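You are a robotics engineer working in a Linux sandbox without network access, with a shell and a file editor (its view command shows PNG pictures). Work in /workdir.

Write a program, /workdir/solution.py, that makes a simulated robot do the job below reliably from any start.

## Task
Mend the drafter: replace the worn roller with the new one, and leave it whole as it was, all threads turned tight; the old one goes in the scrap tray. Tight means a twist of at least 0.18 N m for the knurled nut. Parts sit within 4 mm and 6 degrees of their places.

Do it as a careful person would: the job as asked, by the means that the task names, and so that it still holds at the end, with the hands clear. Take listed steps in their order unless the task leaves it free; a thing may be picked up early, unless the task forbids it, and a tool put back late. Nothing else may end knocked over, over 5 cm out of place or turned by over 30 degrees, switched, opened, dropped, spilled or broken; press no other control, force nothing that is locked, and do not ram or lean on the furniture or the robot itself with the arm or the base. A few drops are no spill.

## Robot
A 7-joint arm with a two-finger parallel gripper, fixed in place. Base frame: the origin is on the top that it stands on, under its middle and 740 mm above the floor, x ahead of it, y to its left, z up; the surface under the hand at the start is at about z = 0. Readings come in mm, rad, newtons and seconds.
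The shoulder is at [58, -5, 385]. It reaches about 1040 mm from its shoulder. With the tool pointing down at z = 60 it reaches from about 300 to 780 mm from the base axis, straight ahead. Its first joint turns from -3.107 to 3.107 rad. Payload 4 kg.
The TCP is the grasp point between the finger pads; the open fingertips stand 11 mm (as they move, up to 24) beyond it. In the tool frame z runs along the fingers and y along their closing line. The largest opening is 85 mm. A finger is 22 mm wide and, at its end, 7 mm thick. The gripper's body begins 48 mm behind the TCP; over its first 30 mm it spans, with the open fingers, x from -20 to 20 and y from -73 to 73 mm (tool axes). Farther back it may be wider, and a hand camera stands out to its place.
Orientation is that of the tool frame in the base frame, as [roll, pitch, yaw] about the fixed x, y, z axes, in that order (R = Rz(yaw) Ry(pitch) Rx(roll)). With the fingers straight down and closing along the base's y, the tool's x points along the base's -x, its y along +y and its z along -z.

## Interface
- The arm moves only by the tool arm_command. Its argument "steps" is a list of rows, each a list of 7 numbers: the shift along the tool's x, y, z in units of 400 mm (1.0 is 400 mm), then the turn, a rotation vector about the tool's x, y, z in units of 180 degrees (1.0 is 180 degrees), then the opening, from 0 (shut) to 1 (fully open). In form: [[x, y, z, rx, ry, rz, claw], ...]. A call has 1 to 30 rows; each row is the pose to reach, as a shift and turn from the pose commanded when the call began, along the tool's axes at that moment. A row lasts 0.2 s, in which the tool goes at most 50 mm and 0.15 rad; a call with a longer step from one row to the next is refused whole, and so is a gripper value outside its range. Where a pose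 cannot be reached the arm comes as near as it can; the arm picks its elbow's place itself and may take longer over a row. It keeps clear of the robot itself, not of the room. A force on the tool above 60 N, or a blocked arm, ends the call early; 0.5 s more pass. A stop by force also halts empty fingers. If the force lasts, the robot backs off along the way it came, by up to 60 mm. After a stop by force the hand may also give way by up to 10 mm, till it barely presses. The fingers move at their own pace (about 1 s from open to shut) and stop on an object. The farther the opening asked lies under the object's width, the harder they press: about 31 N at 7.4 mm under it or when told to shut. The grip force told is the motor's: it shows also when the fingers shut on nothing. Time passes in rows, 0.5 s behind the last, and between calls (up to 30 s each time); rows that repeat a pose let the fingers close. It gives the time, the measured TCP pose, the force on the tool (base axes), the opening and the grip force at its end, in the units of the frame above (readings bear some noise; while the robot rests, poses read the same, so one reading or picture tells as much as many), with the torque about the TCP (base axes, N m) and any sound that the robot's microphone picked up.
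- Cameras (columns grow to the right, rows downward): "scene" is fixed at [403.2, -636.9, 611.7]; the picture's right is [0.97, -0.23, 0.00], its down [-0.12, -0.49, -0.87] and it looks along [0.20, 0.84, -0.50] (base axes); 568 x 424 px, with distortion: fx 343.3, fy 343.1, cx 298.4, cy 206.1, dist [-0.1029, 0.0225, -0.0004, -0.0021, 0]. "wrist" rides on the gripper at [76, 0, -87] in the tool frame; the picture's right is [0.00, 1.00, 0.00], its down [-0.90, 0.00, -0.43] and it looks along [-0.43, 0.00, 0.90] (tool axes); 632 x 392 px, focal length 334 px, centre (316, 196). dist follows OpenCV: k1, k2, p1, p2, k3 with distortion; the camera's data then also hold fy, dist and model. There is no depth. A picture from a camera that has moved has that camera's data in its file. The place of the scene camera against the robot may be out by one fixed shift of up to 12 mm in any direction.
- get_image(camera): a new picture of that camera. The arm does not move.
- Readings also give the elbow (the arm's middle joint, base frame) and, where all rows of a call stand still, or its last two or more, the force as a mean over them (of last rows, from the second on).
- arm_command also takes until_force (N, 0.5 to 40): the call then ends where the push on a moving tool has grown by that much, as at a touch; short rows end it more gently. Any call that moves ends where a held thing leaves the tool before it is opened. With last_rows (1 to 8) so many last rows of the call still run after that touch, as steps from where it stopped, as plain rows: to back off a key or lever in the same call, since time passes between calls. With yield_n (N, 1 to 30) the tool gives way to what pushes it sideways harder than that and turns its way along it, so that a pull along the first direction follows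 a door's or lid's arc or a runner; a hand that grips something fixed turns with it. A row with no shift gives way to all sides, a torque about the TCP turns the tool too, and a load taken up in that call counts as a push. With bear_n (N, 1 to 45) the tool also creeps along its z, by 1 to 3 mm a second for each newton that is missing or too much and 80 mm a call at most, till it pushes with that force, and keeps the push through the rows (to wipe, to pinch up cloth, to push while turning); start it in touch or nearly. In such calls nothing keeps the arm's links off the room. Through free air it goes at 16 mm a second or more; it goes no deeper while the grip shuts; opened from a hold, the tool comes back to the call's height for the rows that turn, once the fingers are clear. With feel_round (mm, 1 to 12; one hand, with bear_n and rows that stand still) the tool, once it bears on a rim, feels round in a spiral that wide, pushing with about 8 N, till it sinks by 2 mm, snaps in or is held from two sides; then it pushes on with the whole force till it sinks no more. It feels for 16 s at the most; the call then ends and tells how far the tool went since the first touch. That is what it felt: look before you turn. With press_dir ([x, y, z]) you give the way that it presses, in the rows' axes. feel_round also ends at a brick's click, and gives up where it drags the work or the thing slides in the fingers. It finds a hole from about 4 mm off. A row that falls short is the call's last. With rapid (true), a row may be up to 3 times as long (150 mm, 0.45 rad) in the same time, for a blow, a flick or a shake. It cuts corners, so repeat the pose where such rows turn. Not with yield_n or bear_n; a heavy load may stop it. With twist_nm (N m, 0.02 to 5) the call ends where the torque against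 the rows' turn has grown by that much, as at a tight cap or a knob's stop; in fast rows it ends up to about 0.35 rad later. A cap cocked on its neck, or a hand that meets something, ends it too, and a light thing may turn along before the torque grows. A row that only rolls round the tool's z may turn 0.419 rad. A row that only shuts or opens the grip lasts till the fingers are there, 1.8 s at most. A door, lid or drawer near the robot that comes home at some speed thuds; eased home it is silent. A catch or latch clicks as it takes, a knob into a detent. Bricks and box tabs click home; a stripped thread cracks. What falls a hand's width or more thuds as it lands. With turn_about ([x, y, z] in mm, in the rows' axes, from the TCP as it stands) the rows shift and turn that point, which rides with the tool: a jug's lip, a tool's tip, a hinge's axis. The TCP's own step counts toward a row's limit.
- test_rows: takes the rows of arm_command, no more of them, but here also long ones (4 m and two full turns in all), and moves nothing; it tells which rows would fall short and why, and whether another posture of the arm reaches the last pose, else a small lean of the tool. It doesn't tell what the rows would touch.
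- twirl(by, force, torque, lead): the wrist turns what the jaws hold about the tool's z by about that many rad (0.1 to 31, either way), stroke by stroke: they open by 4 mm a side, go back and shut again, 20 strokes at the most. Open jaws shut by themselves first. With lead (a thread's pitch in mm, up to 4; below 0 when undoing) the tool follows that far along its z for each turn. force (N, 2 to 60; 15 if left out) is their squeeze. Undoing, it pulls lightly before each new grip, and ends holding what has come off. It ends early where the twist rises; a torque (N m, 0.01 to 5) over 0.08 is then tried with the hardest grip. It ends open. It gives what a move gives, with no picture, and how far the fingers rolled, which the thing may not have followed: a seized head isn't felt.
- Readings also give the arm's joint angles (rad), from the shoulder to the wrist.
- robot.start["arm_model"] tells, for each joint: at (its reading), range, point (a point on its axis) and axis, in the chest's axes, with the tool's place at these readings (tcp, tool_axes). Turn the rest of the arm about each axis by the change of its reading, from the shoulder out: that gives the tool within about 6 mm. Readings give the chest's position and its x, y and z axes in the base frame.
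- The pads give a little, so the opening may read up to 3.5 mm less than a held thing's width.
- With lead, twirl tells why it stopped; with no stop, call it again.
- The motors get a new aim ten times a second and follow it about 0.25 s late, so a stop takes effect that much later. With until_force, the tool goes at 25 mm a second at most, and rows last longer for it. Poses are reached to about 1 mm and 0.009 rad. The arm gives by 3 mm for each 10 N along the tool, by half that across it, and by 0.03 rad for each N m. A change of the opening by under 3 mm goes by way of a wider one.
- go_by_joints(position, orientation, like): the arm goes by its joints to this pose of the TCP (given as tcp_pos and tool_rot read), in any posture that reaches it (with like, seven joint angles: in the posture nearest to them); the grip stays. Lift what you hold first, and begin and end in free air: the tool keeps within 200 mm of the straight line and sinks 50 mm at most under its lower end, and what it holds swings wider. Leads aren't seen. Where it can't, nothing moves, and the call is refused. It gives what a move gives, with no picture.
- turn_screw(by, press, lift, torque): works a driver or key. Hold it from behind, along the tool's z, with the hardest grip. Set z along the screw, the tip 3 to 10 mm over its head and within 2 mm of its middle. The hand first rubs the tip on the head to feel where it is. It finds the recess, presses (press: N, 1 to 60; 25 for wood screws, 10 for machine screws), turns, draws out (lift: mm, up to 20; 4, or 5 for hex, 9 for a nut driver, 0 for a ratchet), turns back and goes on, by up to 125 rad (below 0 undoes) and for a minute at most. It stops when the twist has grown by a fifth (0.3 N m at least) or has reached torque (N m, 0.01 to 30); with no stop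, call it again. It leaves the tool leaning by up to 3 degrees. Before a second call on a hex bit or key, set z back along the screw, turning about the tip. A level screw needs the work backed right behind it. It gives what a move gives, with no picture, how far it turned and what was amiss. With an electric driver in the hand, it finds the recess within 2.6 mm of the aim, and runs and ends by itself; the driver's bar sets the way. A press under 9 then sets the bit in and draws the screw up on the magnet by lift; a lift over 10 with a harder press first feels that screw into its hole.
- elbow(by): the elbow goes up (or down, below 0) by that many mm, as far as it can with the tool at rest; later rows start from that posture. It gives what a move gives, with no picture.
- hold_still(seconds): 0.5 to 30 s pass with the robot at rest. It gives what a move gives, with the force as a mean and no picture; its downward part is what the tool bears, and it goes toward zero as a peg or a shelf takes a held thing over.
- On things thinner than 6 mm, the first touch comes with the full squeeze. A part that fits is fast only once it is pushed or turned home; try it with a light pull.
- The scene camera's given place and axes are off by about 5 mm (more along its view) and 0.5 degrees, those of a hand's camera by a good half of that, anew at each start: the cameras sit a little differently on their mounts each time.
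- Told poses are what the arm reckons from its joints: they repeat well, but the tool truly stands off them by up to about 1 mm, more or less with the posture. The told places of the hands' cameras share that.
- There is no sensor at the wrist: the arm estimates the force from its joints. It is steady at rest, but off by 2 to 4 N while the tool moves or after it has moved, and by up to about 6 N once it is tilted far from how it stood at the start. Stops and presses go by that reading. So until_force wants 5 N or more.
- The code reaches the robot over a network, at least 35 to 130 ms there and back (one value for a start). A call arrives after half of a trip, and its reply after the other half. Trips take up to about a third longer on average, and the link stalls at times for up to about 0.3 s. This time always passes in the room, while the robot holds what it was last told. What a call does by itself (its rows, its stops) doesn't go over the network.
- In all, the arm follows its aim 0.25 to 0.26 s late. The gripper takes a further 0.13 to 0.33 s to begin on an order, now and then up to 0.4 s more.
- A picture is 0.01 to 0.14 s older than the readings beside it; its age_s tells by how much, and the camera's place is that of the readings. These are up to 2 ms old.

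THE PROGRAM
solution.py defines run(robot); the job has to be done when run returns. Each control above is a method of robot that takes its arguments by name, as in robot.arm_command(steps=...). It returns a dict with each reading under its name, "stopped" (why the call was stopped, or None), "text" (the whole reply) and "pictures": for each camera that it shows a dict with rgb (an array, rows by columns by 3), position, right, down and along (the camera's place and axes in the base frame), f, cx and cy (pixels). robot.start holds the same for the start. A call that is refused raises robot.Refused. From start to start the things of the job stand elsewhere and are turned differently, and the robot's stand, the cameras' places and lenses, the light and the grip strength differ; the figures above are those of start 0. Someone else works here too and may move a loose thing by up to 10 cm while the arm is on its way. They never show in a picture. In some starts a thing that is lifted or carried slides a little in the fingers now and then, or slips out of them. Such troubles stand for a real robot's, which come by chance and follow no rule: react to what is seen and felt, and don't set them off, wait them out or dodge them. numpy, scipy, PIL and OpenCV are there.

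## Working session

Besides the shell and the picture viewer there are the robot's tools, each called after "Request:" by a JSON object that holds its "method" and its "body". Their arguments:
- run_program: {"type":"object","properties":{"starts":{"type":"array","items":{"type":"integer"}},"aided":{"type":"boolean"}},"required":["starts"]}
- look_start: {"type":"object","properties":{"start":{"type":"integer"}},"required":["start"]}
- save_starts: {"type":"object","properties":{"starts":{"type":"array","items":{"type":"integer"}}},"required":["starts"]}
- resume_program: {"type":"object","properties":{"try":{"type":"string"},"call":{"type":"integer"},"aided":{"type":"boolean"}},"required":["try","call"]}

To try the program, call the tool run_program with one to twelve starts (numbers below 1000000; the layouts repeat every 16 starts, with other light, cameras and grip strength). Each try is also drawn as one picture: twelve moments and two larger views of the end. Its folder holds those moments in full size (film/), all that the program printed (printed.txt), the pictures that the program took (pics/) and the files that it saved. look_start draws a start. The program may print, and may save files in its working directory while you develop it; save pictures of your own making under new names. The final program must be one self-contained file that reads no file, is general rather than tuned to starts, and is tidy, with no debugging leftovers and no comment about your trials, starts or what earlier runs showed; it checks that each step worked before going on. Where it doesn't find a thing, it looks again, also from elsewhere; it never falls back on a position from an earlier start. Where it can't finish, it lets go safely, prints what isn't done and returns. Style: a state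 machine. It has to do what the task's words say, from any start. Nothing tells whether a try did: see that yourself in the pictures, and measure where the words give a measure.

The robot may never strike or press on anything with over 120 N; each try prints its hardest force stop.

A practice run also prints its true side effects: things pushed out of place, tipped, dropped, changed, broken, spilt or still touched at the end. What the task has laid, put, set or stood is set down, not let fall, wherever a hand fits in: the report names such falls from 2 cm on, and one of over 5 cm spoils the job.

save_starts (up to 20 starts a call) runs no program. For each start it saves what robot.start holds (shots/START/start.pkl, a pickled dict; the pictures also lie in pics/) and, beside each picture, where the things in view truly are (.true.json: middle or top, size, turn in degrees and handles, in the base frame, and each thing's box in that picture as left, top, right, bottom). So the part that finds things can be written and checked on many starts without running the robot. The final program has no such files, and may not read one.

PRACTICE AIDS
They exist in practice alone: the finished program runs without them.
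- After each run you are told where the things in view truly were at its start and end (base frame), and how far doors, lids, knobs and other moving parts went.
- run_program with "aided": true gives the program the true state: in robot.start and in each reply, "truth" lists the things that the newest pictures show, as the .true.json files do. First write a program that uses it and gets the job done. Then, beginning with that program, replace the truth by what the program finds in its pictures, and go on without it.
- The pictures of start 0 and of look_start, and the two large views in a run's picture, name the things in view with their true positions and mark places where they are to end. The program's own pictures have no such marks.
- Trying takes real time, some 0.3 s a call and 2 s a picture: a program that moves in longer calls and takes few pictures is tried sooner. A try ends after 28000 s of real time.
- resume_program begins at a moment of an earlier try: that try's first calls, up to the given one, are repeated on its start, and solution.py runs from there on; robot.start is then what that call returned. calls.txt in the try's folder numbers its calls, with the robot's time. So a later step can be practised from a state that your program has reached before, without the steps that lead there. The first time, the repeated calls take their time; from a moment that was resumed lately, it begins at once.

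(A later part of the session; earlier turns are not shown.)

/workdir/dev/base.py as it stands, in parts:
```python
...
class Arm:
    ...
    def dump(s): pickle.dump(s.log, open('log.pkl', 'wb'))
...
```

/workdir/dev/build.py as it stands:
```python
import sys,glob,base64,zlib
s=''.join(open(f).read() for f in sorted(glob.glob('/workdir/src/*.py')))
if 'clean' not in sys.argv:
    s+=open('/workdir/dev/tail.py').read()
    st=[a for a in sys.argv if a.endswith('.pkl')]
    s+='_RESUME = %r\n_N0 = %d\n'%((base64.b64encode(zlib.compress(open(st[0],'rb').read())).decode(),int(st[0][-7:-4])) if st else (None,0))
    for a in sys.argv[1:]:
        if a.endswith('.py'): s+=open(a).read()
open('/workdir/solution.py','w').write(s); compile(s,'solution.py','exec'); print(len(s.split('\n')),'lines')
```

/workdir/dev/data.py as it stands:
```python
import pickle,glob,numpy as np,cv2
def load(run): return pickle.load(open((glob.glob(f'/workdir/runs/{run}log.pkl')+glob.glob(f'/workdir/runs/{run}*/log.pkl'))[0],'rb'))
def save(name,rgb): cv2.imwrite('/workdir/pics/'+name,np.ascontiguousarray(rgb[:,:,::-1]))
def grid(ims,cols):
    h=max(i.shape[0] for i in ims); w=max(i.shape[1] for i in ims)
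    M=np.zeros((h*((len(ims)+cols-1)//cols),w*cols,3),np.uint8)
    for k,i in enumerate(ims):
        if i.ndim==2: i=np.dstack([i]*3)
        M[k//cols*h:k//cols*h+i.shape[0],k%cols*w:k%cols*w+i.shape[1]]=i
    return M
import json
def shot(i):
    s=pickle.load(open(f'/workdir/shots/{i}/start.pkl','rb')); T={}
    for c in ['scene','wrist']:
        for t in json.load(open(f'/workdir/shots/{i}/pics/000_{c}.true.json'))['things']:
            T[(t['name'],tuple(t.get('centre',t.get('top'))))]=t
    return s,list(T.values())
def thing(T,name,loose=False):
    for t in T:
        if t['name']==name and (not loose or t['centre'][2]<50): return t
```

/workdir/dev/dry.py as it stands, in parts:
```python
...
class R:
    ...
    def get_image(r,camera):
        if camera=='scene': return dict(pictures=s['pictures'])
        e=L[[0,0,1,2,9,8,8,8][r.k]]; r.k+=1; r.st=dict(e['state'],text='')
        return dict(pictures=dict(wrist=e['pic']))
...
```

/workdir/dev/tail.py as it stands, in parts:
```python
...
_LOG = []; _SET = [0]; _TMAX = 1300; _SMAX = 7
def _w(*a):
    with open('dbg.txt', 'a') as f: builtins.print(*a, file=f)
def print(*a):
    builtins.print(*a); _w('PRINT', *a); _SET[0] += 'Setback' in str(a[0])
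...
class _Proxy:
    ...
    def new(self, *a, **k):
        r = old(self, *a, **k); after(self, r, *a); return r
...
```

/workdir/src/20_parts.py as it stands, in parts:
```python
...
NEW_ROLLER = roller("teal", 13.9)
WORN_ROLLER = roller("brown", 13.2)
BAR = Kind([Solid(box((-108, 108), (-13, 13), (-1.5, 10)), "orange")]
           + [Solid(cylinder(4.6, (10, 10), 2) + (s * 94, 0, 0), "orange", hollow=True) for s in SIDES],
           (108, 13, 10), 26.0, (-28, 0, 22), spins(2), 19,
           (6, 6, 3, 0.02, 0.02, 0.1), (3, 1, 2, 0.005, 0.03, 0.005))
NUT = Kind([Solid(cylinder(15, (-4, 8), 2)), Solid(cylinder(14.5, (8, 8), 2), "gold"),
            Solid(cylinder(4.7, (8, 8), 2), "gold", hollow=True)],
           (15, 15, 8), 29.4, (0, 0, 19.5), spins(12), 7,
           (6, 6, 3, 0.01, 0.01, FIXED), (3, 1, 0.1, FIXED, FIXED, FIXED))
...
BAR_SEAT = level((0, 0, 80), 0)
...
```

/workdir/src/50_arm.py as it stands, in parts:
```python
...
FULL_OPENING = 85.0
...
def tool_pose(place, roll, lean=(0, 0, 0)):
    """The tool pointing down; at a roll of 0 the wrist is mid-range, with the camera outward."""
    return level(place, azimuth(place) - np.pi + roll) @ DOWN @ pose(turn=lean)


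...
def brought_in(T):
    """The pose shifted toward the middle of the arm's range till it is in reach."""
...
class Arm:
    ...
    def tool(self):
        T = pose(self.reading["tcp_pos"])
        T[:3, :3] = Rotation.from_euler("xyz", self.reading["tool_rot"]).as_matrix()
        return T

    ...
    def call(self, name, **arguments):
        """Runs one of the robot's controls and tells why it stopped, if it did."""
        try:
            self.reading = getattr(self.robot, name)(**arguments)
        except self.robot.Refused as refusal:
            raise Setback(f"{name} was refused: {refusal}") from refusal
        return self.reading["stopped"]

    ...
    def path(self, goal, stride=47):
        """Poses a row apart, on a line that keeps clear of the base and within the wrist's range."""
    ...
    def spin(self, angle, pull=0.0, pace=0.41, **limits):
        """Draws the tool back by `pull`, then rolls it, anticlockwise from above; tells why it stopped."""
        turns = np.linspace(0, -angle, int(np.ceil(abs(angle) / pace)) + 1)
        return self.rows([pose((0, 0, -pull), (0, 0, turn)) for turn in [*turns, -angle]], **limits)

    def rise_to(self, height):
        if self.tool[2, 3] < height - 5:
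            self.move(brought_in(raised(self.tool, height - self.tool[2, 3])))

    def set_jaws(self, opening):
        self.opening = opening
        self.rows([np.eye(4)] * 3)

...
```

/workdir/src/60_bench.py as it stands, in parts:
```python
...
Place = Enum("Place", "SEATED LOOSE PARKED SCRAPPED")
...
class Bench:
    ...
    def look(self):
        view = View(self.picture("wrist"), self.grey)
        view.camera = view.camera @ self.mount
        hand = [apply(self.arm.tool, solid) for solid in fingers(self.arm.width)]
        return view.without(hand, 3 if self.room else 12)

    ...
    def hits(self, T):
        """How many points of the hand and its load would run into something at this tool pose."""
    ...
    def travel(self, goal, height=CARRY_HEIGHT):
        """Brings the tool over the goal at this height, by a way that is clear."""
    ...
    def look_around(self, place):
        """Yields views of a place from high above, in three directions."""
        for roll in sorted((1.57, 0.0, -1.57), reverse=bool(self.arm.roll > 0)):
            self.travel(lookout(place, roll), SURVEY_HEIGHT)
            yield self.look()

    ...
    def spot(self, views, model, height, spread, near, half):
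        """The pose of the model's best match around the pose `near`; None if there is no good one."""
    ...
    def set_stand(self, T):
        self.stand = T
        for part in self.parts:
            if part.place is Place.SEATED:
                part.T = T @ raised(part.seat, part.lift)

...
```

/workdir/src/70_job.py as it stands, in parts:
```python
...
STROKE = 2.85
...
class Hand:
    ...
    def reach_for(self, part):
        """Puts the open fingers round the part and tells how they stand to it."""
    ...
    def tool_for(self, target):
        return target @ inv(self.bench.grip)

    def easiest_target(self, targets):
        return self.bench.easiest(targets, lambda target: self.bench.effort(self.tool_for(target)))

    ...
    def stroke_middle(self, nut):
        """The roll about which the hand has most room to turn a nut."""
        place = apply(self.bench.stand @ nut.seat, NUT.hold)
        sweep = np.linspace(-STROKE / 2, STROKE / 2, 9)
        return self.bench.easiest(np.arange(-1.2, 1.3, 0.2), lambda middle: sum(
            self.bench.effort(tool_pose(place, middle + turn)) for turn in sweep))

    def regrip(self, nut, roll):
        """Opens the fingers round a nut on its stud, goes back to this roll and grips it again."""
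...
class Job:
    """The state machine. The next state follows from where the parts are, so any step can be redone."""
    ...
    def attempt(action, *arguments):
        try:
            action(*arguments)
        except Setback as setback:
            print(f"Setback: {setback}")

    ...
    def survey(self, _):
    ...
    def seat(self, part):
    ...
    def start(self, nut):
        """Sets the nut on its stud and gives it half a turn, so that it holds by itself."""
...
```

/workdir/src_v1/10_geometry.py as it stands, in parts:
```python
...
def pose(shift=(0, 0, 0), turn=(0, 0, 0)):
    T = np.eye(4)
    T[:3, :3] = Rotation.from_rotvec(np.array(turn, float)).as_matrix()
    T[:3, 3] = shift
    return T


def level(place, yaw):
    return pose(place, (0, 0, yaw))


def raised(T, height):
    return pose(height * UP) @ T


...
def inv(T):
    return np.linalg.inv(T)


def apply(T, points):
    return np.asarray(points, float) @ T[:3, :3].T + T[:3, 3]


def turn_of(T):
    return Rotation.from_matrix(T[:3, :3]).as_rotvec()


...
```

```bash
cd /workdir && awk '/===== SCRAP/{f=1} /===== SEAT/{f=0} f' runs/016_start1/dbg.txt | cut -c1-170 | grep -v "fit 1 v \['red'\] q0.[012]"; awk '/===== SEAT new/{f=1} /===== SEAT weig/{f=0} f' runs/016_start13/dbg.txt | cut -c1-170| grep -v "fit . v \['teal'\] q0.[012]" | head -50
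```

```text
===== SCRAP worn roller call 188
189 arm_c t352 n13  [463.1, -49.0, 159.5] roll 1.21 tilt 0.005 F [-0.7, -1.7, -0.2] M 0.07 w 27.6 0.0   
190 pic wrist 
    fit 1 v ['brown', 'dark', 'teal'] q0.62 (464.9 -48.9 0.5 | -0.0 -0.1 -27.8) d (0.1 0.5 0.3 | 0.0 0.0 -0.0) 
191 arm_c t353 n2  [465.3, -48.8, 114.5] roll 1.20 tilt 0.003 F [-0.2, -1.2, 0.8] M -0.05 w 27.6 0.1   
192 pic wrist 
    fit 1 v ['brown', 'dark', 'teal'] q0.46 (464.8 -48.6 0.8 | -0.0 -0.1 -27.8) d (-0.3 0.3 0.2 | 0.0 0.0 0.0) 
193 arm_c t354 n2  [464.4, -49.1, 106.2] roll 1.21 tilt 0.007 F [-0.5, -0.4, -0.9] M 0.06 w 27.6 0.1   
194 arm_c t355 n2  [465.3, -48.5, 98.9] roll 1.21 tilt 0.005 F [-0.7, -1.2, -0.4] M 0.09 w 27.6 0.0   
195 arm_c t358 n10 uf [465.1, -48.7, 78.8] roll 1.21 tilt 0.003 F [-0.2, -0.4, 1.5] M 0.09 w 27.6 0.0   
196 arm_c t360 n3  [464.8, -48.4, 78.8] roll 1.20 tilt 0.003 F [0.1, -0.3, 0.1] M 0.06 w 13.9 26.5   
197 arm_c t363 n13 uf [464.4, -48.4, 107.8] roll 1.20 tilt 0.003 F [0.7, -2.5, -1.0] M -0.12 w 13.9 26.8   
198 arm_c t364 n3  [464.5, -48.7, 160.7] roll 1.20 tilt 0.005 F [-0.1, -1.5, -1.8] M -0.08 w 13.9 26.6   
199 arm_c t366 n8  [747.0, -76.9, 159.4] roll 1.58 tilt 0.006 F [-1.1, -1.5, -0.1] M -0.06 w 13.9 26.5   
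200 pic wrist true in hand worn roller [ 1.8 -0.2 16.4] tilt 2
    matches ['0.46@731,-62', '0.41@701,-50', '0.35@671,-65', '0.35@734,-32', '0.34@728,-92']
    fit 1 v ['red'] q0.51 (729.2 -61.6 0.0 | 0.0 -0.0 -96.0) d (0.0 -1.8 0.0 | 0.0 -0.0 -0.1) 
    fit 1 v ['red'] q0.34 (731.6 -92.1 0.0 | -0.0 -0.0 -95.8) d (-0.0 3.6 0.0 | -0.0 -0.0 0.1) 
201 arm_c t367 n2  [745.0, -63.3, 159.7] roll 1.55 tilt 0.005 F [-0.1, -2.8, -2.1] M 0.06 w 13.9 27.0   
202 pic wrist true in hand worn roller [ 2.3 -0.2 16.7] tilt 3
    matches ['0.47@732,-53', '0.39@705,-35', '0.36@735,-23', '0.33@669,-50', '0.33@765,-32']
    fit 1 v ['red'] q0.48 (735.5 -52.9 0.0 | -0.0 -0.0 -95.9) d (-0.0 3.3 0.0 | -0.0 -0.0 0.1) 
    fit 1 v ['red'] q0.44 (738.6 -22.9 0.0 | -0.0 -0.0 -95.9) d (-0.0 3.4 0.0 | -0.0 -0.0 0.1) 
    fit 1 v ['red'] q0.32 (772.4 -32.3 -0.0 | 0.0 0.0 173.9) d (-7.2 0.0 -0.0 | 0.0 0.0 -0.1) 
203 arm_c t369 n2  [751.4, -54.3, 160.3] roll 1.55 tilt 0.004 F [0.0, 0.4, 0.0] M 0.09 w 13.9 27.5   
204 pic wrist true in hand worn roller [ 1.3 -0.6 16.3] tilt 2
    matches ['0.43@732,-44', '0.41@702,-35', '0.41@729,-74', '0.37@672,-50', '0.35@696,-68']
    fit 1 v ['red'] q0.48 (730.9 -43.7 0.0 | 0.0 -0.0 -96.0) d (0.0 -1.6 0.0 | 0.0 -0.0 -0.1) 
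    fit 1 v ['red'] q0.63 (728.4 -67.8 -0.0 | 0.0 -0.0 -95.9) d (-6.0 -1.7 -0.0 | 0.0 -0.0 0.0) 
205 arm_c t370 n2  [711.7, -66.4, 159.8] roll 1.57 tilt 0.004 F [2.0, -2.0, -0.6] M 0.08 w 13.9 27.1   
206 pic wrist true in hand worn roller [ 1.4  0.2 16.8] tilt 2
    matches ['0.49@734,-56', '0.47@764,-53', '0.43@782,-77', '0.38@794,-47', '0.38@752,-83']
    fit 1 v ['red'] q0.55 (735.1 -55.8 0.0 | -0.0 0.0 -95.9) d (0.0 0.7 0.0 | -0.0 0.0 -0.0) 
PRINT Setback (scrap the worn roller): the tray keeps moving
207 arm_c t371 n3  [711.9, -66.5, 160.0] roll 1.57 tilt 0.004 F [2.3, -2.6, 0.0] M -0.05 w 13.7 26.7   
===== SCRAP worn roller call 207
208 arm_c t372 n2  [751.1, -57.8, 160.0] roll 1.55 tilt 0.006 F [-1.7, -2.3, 0.3] M 0.0 w 13.7 26.6   
209 pic wrist true in hand worn roller [ 1.9 -0.2 16. ] tilt 3
    matches ['0.46@732,-47', '0.43@702,-38', '0.38@672,-50', '0.37@729,-77', '0.35@696,-68']
    fit 1 v ['red'] q0.34 (727.4 -76.7 0.0 | 0.0 -0.0 -96.0) d (0.0 -1.7 0.0 | 0.0 -0.0 -0.1) 
210 arm_c t374 n5  [721.5, -55.3, 330.4] roll 1.55 tilt 0.006 F [-0.1, 1.0, 0.7] M 0.13 w 13.7 27.1   
211 arm_c t375 n3  [657.5, -50.0, 389.5] roll 1.57 tilt 0.006 F [-0.5, -0.7, 0.3] M 0.01 w 13.7 26.7   
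212 pic wrist true in hand worn roller [ 2.   0.2 16.5] tilt 2
    matches ['0.76@738,-74', '0.61@741,-44', '0.57@768,-74', '0.50@744,-14', '0.46@741,-104']
    fit 1 v ['red'] q0.76 (734.3 -69.2 -0.0 | 0.0 -0.0 -95.9) d (-4.3 -4.2 -0.0 | 0.0 -0.0 -0.0) 
    fit 1 v ['red'] q0.53 (736.9 -43.4 -0.0 | 0.0 0.0 -95.8) d (0.0 -4.2 -0.0 | 0.0 0.0 0.1) 
    fit 1 v ['red'] q0.50 (740.0 -13.4 -0.0 | 0.0 -0.0 -95.9) d (-0.0 -4.1 -0.0 | 0.0 -0.0 -0.0) 
    fit 1 v ['red'] q0.42 (730.8 -103.7 -0.0 | 0.0 0.0 -95.8) d (0.0 -10.3 -0.0 | 0.0 0.0 -4.9) 
213 arm_c t378 n7  [718.1, -67.2, 158.9] roll 1.57 tilt 0.006 F [-1.9, -0.7, 0.1] M 0.07 w 13.7 26.8   
214 pic wrist true in hand worn roller [ 1.2 -0.1 16.9] tilt 3
    matches ['0.48@731,-75', '0.46@734,-45', '0.44@764,-48', '0.38@770,-78', '0.37@794,-60']
    fit 1 v ['red'] q0.50 (733.0 -75.3 0.0 | -0.0 0.0 -95.9) d (-0.0 1.7 0.0 | -0.0 0.0 -0.0) 
    fit 1 v ['red'] q0.49 (736.2 -45.4 0.0 | -0.0 -0.0 -95.9) d (-0.0 1.9 0.0 | -0.0 -0.0 0.1) 
215 arm_c t379 n3  [718.2, -67.3, 75.3] roll 1.57 tilt 0.003 F [-0.8, -2.9, -2.1] M 0.12 w 13.7 26.1   
216 arm_c t383 n20 uf [718.8, -68.1, 34.4] roll 1.57 tilt 0.005 F [-0.2, -1.2, 1.0] M 0.1 w 13.7 26.8  stopped in row 20: the force on the tool changed by as much as was 
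217 arm_c t385 n6 uf [718.9, -68.0, 34.4] roll 1.57 tilt 0.005 F [-0.8, 0.7, 0.1] M 0.13 w 13.7 26.5  stopped in row 4: the force on the tool changed by as much as was as
    lower gap 1.466737588448641 off (0.4 0.6 1.5 | 0.2 -0.2 -0.1)
218 arm_c t387 n3  [718.9, -68.0, 34.4] roll 1.58 tilt 0.005 F [0.4, -1.9, -0.9] M 0.06 w 28.1 0.1   
219 arm_c t388 n2  [718.2, -68.2, 64.8] roll 1.58 tilt 0.005 F [-0.4, -1.2, 0.4] M 0.07 w 28.1 0.0   
220 arm_c t389 n4  [719.1, -68.0, 160.0] roll 1.58 tilt 0.005 F [-1.8, -1.9, -0.6] M 0.06 w 28.1 0.1   
===== SEAT new roller call 203
204 arm_c t390 n20  [380.8, -45.8, 159.4] roll -0.82 tilt 0.097 F [2.7, 0.5, 1.2] M 0.11 w 27.8 0.1   
205 arm_c t390 n2  [359.6, -50.4, 159.6] roll -0.93 tilt 0.104 F [1.9, 0.7, 1.1] M 0.08 w 27.8 0.1   
206 pic wrist 
    matches ['0.88@357,-43', '0.49@318,26', '0.45@393,-112', '0.43@300,-1', '0.43@375,-10']
    fit 1 v ['teal'] q1.00 (358.1 -46.4 19.4 | -0.0 6.9 -63.3) d (3.6 -1.0 2.5 | -0.0 6.9 -0.3) 
    fit 1 v ['teal'] q0.53 (323.2 22.3 21.5 | 0.1 -2.0 -62.9) d (6.0 1.9 4.6 | 0.1 -2.0 -5.0) 
    fit 1 v ['teal'] q1.00 (392.3 -114.0 12.0 | -0.2 4.1 -63.1) d (1.4 -2.2 -4.9 | -0.2 4.1 -5.2) 
207 arm_c t392 n3  [360.9, -51.3, 69.6] roll -0.93 tilt 0.124 F [0.1, 1.4, 2.5] M 0.04 w 27.8 0.1   
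208 pic wrist 
    matches ['0.44@358,-40']
    fit 2 v ['teal'] q0.50 (358.1 -46.4 19.4 | -0.3 6.8 -63.3) d (5.1 -3.1 2.5 | -0.3 6.8 -5.0) 
209 arm_c t393 n2  [360.2, -50.8, 63.0] roll -0.94 tilt 0.117 F [0.5, 0.8, 2.0] M 0.04 w 27.8 0.1   
210 arm_c t394 n2  [360.5, -49.7, 55.8] roll -0.94 tilt 0.117 F [1.9, 0.6, 2.2] M 0.15 w 27.8 0.0   
211 arm_c t396 n10 uf [359.1, -49.7, 50.7] roll -0.94 tilt 0.117 F [0.5, 1.4, 2.8] M 0.08 w 27.8 0.1  stopped in row 5: the force on the tool changed by as much as was as
212 arm_c t397 n8 uf [359.9, -49.4, 50.5] roll -0.94 tilt 0.115 F [-0.1, 0.4, 4.7] M 0.03 w 27.8 0.1  stopped in row 3: the force on the tool changed by as much as was as
PRINT Setback (fit the new roller): something is in the way of the fingers at the new roller
213 arm_c t398 n3  [359.4, -49.6, 50.4] roll -0.93 tilt 0.117 F [0.4, 2.8, 3.3] M 0.08 w 27.8 0.0   
214 arm_c t399 n3  [359.4, -49.6, 50.4] roll -0.93 tilt 0.117 F [0.5, 2.7, 3.5] M 0.08 w 27.8 0.1   
215 arm_c t401 n4  [359.6, -50.0, 159.6] roll -0.94 tilt 0.114 F [0.5, 0.7, 1.2] M 0.01 w 27.8 0.0   
===== SEAT new roller call 215
216 arm_c t402 n2  [361.9, -52.2, 159.7] roll -0.93 tilt 0.124 F [2.0, -0.3, 0.5] M 0.03 w 27.8 0.0   
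217 pic wrist 
    matches ['0.51@391,-94', '0.46@382,-19', '0.40@424,-61', '0.40@352,-52', '0.40@415,-31']
    fit 1 v ['teal'] q1.00 (394.3 -95.4 12.3 | 0.0 0.6 -79.7) d (1.4 3.1 -4.6 | 0.0 0.6 3.5) 
    fit 1 v ['teal'] q0.52 (380.8 -20.4 13.8 | 0.1 1.9 -79.9) d (0.9 -1.4 -3.1 | 0.1 1.9 3.4) 
218 arm_c t403 n4  [394.3, -96.1, 160.7] roll -1.11 tilt 0.011 F [0.2, 2.3, 2.6] M 0.02 w 27.8 0.2   
219 pic wrist 
    matches ['0.89@394,-95', '0.45@385,-17', '0.44@403,-170', '0.41@349,-50', '0.40@361,-86']
    fit 1 v ['teal'] q0.99 (394.5 -94.9 12.6 | -0.0 -0.0 -79.7) d (-0.4 0.3 -4.3 | -0.0 -0.0 0.1) 
    fit 1 v ['teal'] q0.52 (380.9 -19.6 12.9 | 0.1 1.3 -79.9) d (1.8 -4.6 -4.0 | 0.1 1.3 4.8) 
    fit 1 v ['teal'] q1.00 (408.0 -169.9 12.9 | 0.0 0.4 -79.9) d (-0.0 4.7 -4.0 | 0.0 0.4 4.9) 
220 arm_c t405 n4  [393.3, -95.0, 62.6] roll -1.12 tilt 0.002 F [0.6, 1.8, 1.7] M 0.01 w 27.8 0.2   
221 pic wrist 
    matches ['0.88@395,-95', '0.45@386,-17', '0.44@404,-170', '0.40@362,-86', '0.40@425,-101']
    fit 2 v ['teal'] q0.98 (394.7 -95.3 13.2 | -0.0 0.0 -79.7) d (0.4 0.1 -3.7 | -0.0 0.0 -0.0) 
    fit 2 v ['teal'] q0.54 (381.1 -19.9 12.2 | -0.1 -1.3 -79.9) d (2.6 -4.6 -4.7 | -0.1 -1.3 4.7) 
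    fit 2 v ['teal'] q0.99 (408.3 -170.2 13.4 | -0.0 -0.5 -79.8) d (0.7 4.7 -3.5 | -0.0 -0.5 4.8) 
222 arm_c t406 n2  [395.5, -95.1, 56.5] roll -1.11 tilt 0.002 F [0.2, -1.0, 1.8] M 0.06 w 27.8 0.2   
223 arm_c t407 n2  [395.2, -95.9, 50.8] roll -1.11 tilt 0.005 F [1.0, 1.2, 1.4] M 0.04 w 27.8 0.0   
224 arm_c t410 n11 uf [394.4, -95.1, 27.8] roll -1.12 tilt 0.003 F [-0.2, -0.8, 2.6] M 0.07 w 27.8 0.0   
225 arm_c t412 n3  [394.6, -94.3, 27.9] roll -1.12 tilt 0.004 F [0.3, 0.8, 3.1] M 0.06 w 13.7 39.9   
226 arm_c t415 n13 uf [394.1, -94.3, 57.1] roll -1.12 tilt 0.004 F [3.6, 1.0, -0.9] M 0.0 w 13.7 39.9   
227 arm_c t416 n4  [393.8, -93.9, 160.5] roll -1.12 tilt 0.004 F [1.1, 1.8, -1.2] M 0.03 w 13.7 39.9   
228 arm_c t421 n20  [590.1, -14.0, 159.1] roll 1.25 tilt 0.001 F [0.2, 0.1, 1.3] M 0.09 w 13.7 39.9   
229 pic wrist true in hand roller [ 0.9 -0.4 14.1] tilt 147
    fit 1 v ['teal'] q0.98 (590.0 -14.0 145.6 | 0.0 1.1 -110.0) d (0.3 -0.1 1.1 | -0.0 1.0 -0.1) 
    grip (-0.1 -0.1 13.5 | 0.0 1.0 0.1)
    fit 1 v ['dark', 'teal'] q0.85 (589.9 -14.3 0.0 | 0.2 0.1 -19.8) d (0.2 -0.4 0.0 | -0.0 0.0 0.1) 
230 arm_c t422 n2  [589.4, -14.3, 117.6] roll 1.25 tilt 0.010 F [1.1, -0.1, 0.7] M 0.01 w 13.7 39.9   
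```

```bash
cd /workdir && cat >> dev/data.py <<'E'
def entries(run):
    L=load(run+'/'); F=sorted(glob.glob(f'/workdir/runs/{run}/pics/*.png')); F=F[len(F)-len(L):]
    for e,f in zip(L,F): e['pic']['rgb']=np.ascontiguousarray(cv2.imread(f)[:,:,::-1]); e['file']=f
    return L
E
python3 - <<'E'
import sys; sys.path.insert(0,'dev')
from data import *
A={e['n']:e for e in entries('016_start13')}; B={e['n']:e for e in entries('016_start1')}
save('t.png',grid([A[n]['pic']['rgb'] for n in (206,208,217,221)]+[B[n]['pic']['rgb'] for n in (200,214)],3))
E
```

```text
(no output)
```

View /workdir/pics/t.png

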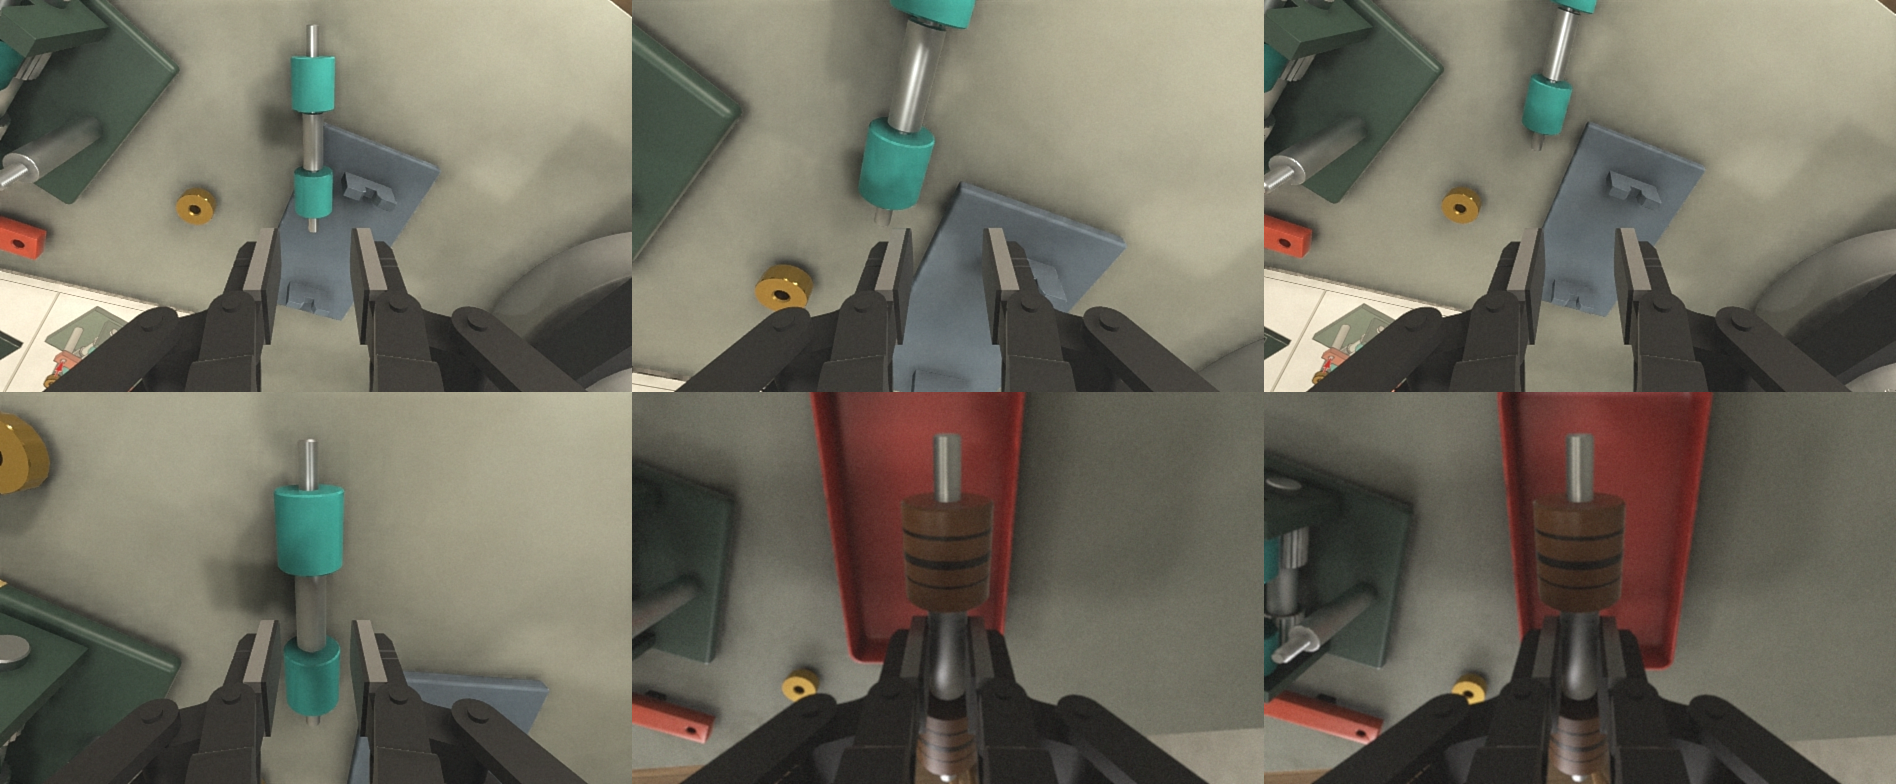

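```bash
cd /workdir && cat > dev/x_drop.py <<'E'

def run(robot):
    p=_Proxy(robot); job=p.job=Job(p); arm,bench,hand=job.arm,job.bench,job.hand
    global _SMAX; _SMAX=99
    rng=np.random.default_rng(int(abs(sum(robot.start['tcp_pos']))*10)+int(robot.start['pictures']['wrist']['rgb'].sum()%1000))
    def nutyaw(nut):
        o=robot.get_image(camera='wrist'); L=[x for x in o['truth'] if 'nut' in x['name']]
        return min(L,key=lambda x:np.linalg.norm(np.array(x['centre'])-arm.tool[:3,3]))['yaw']
    def steps(nut,n,tag):
        for k in range(n):
            arm.spin(-0.045)
            _w('  CURVE',tag,'%.3f'%arm.roll,arm.reading['moment'][2],arm.width)
    def curve(nut):
        hand.reach_for(nut); first=hand.stroke_middle(nut)+STROKE/2
        hand.regrip(nut,first-1.0); arm.spin(1.0); hand.regrip(nut,first); steps(nut,50,'on')
        arm.spin(-0.5); _w('TEXT',repr(arm.reading['text']),list(arm.reading))
        hand.regrip(nut,first-STROKE)
        for k in range(14):
            arm.spin(0.045); _w('  CURVE off','%.3f'%arm.roll,arm.reading['moment'][2],arm.width)
        arm.set_jaws(44); arm.rise_to(160)
    def study(part):
        arm.opening=FULL_OPENING
        _w('STUDY',part.name,p.n)
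        near=arm.tool[:3,3]
        for v in bench.look_around(near): pass
        tr=[x for e in _LOG[-3:] for x in e['truth'] if 'centre' in x]
        key={'nut':'knurled nut','arm':'weighting arm','worn':'worn roller','new':'roller'}
        name=[v for k,v in key.items() if k in part.name][0]
        known=[q.T[:3,3] for q in bench.parts if q is not part and q.kind is part.kind]
        L=[x for x in tr if x['name']==name and all(np.linalg.norm(np.array(x['centre'])-k)>9 for k in known)]
        if not L: _w('NOT SEEN'); return
        x=L[0]; c=np.array(x['centre']); builtins.print(part.name,apply(inv(bench.stand),c).round(),x['tilt']); _w('LANDED',part.name,apply(inv(bench.stand),c).round(),x)
        part.T=level(c,np.radians(x['yaw']+(90 if 'roller' in name else 0)))
        for roll in sorted((1.57,0,-1.57),reverse=bool(arm.roll>0)):
            g=brought_in(tool_pose(np.r_[c[:2],max(150,c[2]+90)],roll))
            if bench.hits(g)==0 and c[2]>-20: bench.travel(g,g[2,3]); bench.look()
    def drop(part,goal):
        goal=brought_in(raised(goal,160-goal[2,3]))
        poses=arm.path(goal); k=int(rng.integers(0,max(1,len(poses))))
        if len(poses)>28: poses=poses[:28]
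        if rng.random()<0.3: poses=[raised(arm.tool,-rng.uniform(0,15))]*3; k=1
        o=inv(arm.tool); w=(part.kind.width+20)/85
        rows=[np.r_[(o@T)[:3,3]/400,turn_of(o@T)/np.pi,w*(j>=k-2)].tolist() for j,T in enumerate(poses+poses[-1:])]
        arm.opening=w*85; arm.call('arm_command',steps=rows); _w('DROP',part.name,k,len(poses),repr(arm.reading['text'][-400:]),list(arm.reading))
        arm.set_jaws(arm.opening); _w('AFTER',repr(arm.reading['text'][-300:]))
        bench.held=None; part.place=Place.LOOSE
        study(part)
    def go(f,*a):
        try: f(*a); return True
        except Setback as e: print('Setback',e); job.attempt(hand.recover)
    try:
        job.survey(None)
        go(curve,job.nuts[0])
        for nut in job.nuts:
            if go(job.unscrew,nut): go(drop,nut,hand.tool_for(hand.easiest_target([nut.spot@t for t in NUT.twins])))
        if go(hand.take,job.bar): go(drop,job.bar,hand.tool_for(hand.easiest_target([job.bar.spot@t for t in BAR.twins])))
        clear=np.linalg.norm(job.bar.T[:2,3]-bench.stand[:2,3])>110
        if not clear and np.linalg.norm(job.bar.T[:3,3]-(bench.stand@BAR_SEAT)[:3,3])<3:
            job.bar.place=Place.SEATED; bench.set_stand(bench.stand); clear=go(job.park,job.bar)
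        if clear and go(hand.take,job.worn):
            go(drop,job.worn,hand.tool_for(hand.easiest_target([bench.tray@t for t in WORN_ROLLER.twins])))
        if go(hand.take,job.new):
            goal=hand.tool_for(hand.easiest_target([bench.stand@job.new.seat@t for t in NEW_ROLLER.twins]))
            if rng.random()<0.6: bench.travel(pose((*rng.normal(0,40,2),0))@goal)
            go(drop,job.new,goal)
    except Exception:
        _w(traceback.format_exc()); builtins.print(traceback.format_exc()[-300:])
    with open('log.pkl','wb') as f: pickle.dump(_LOG,f)
E
python3 dev/build.py dev/x_drop.py
```

```text
1438 lines
```

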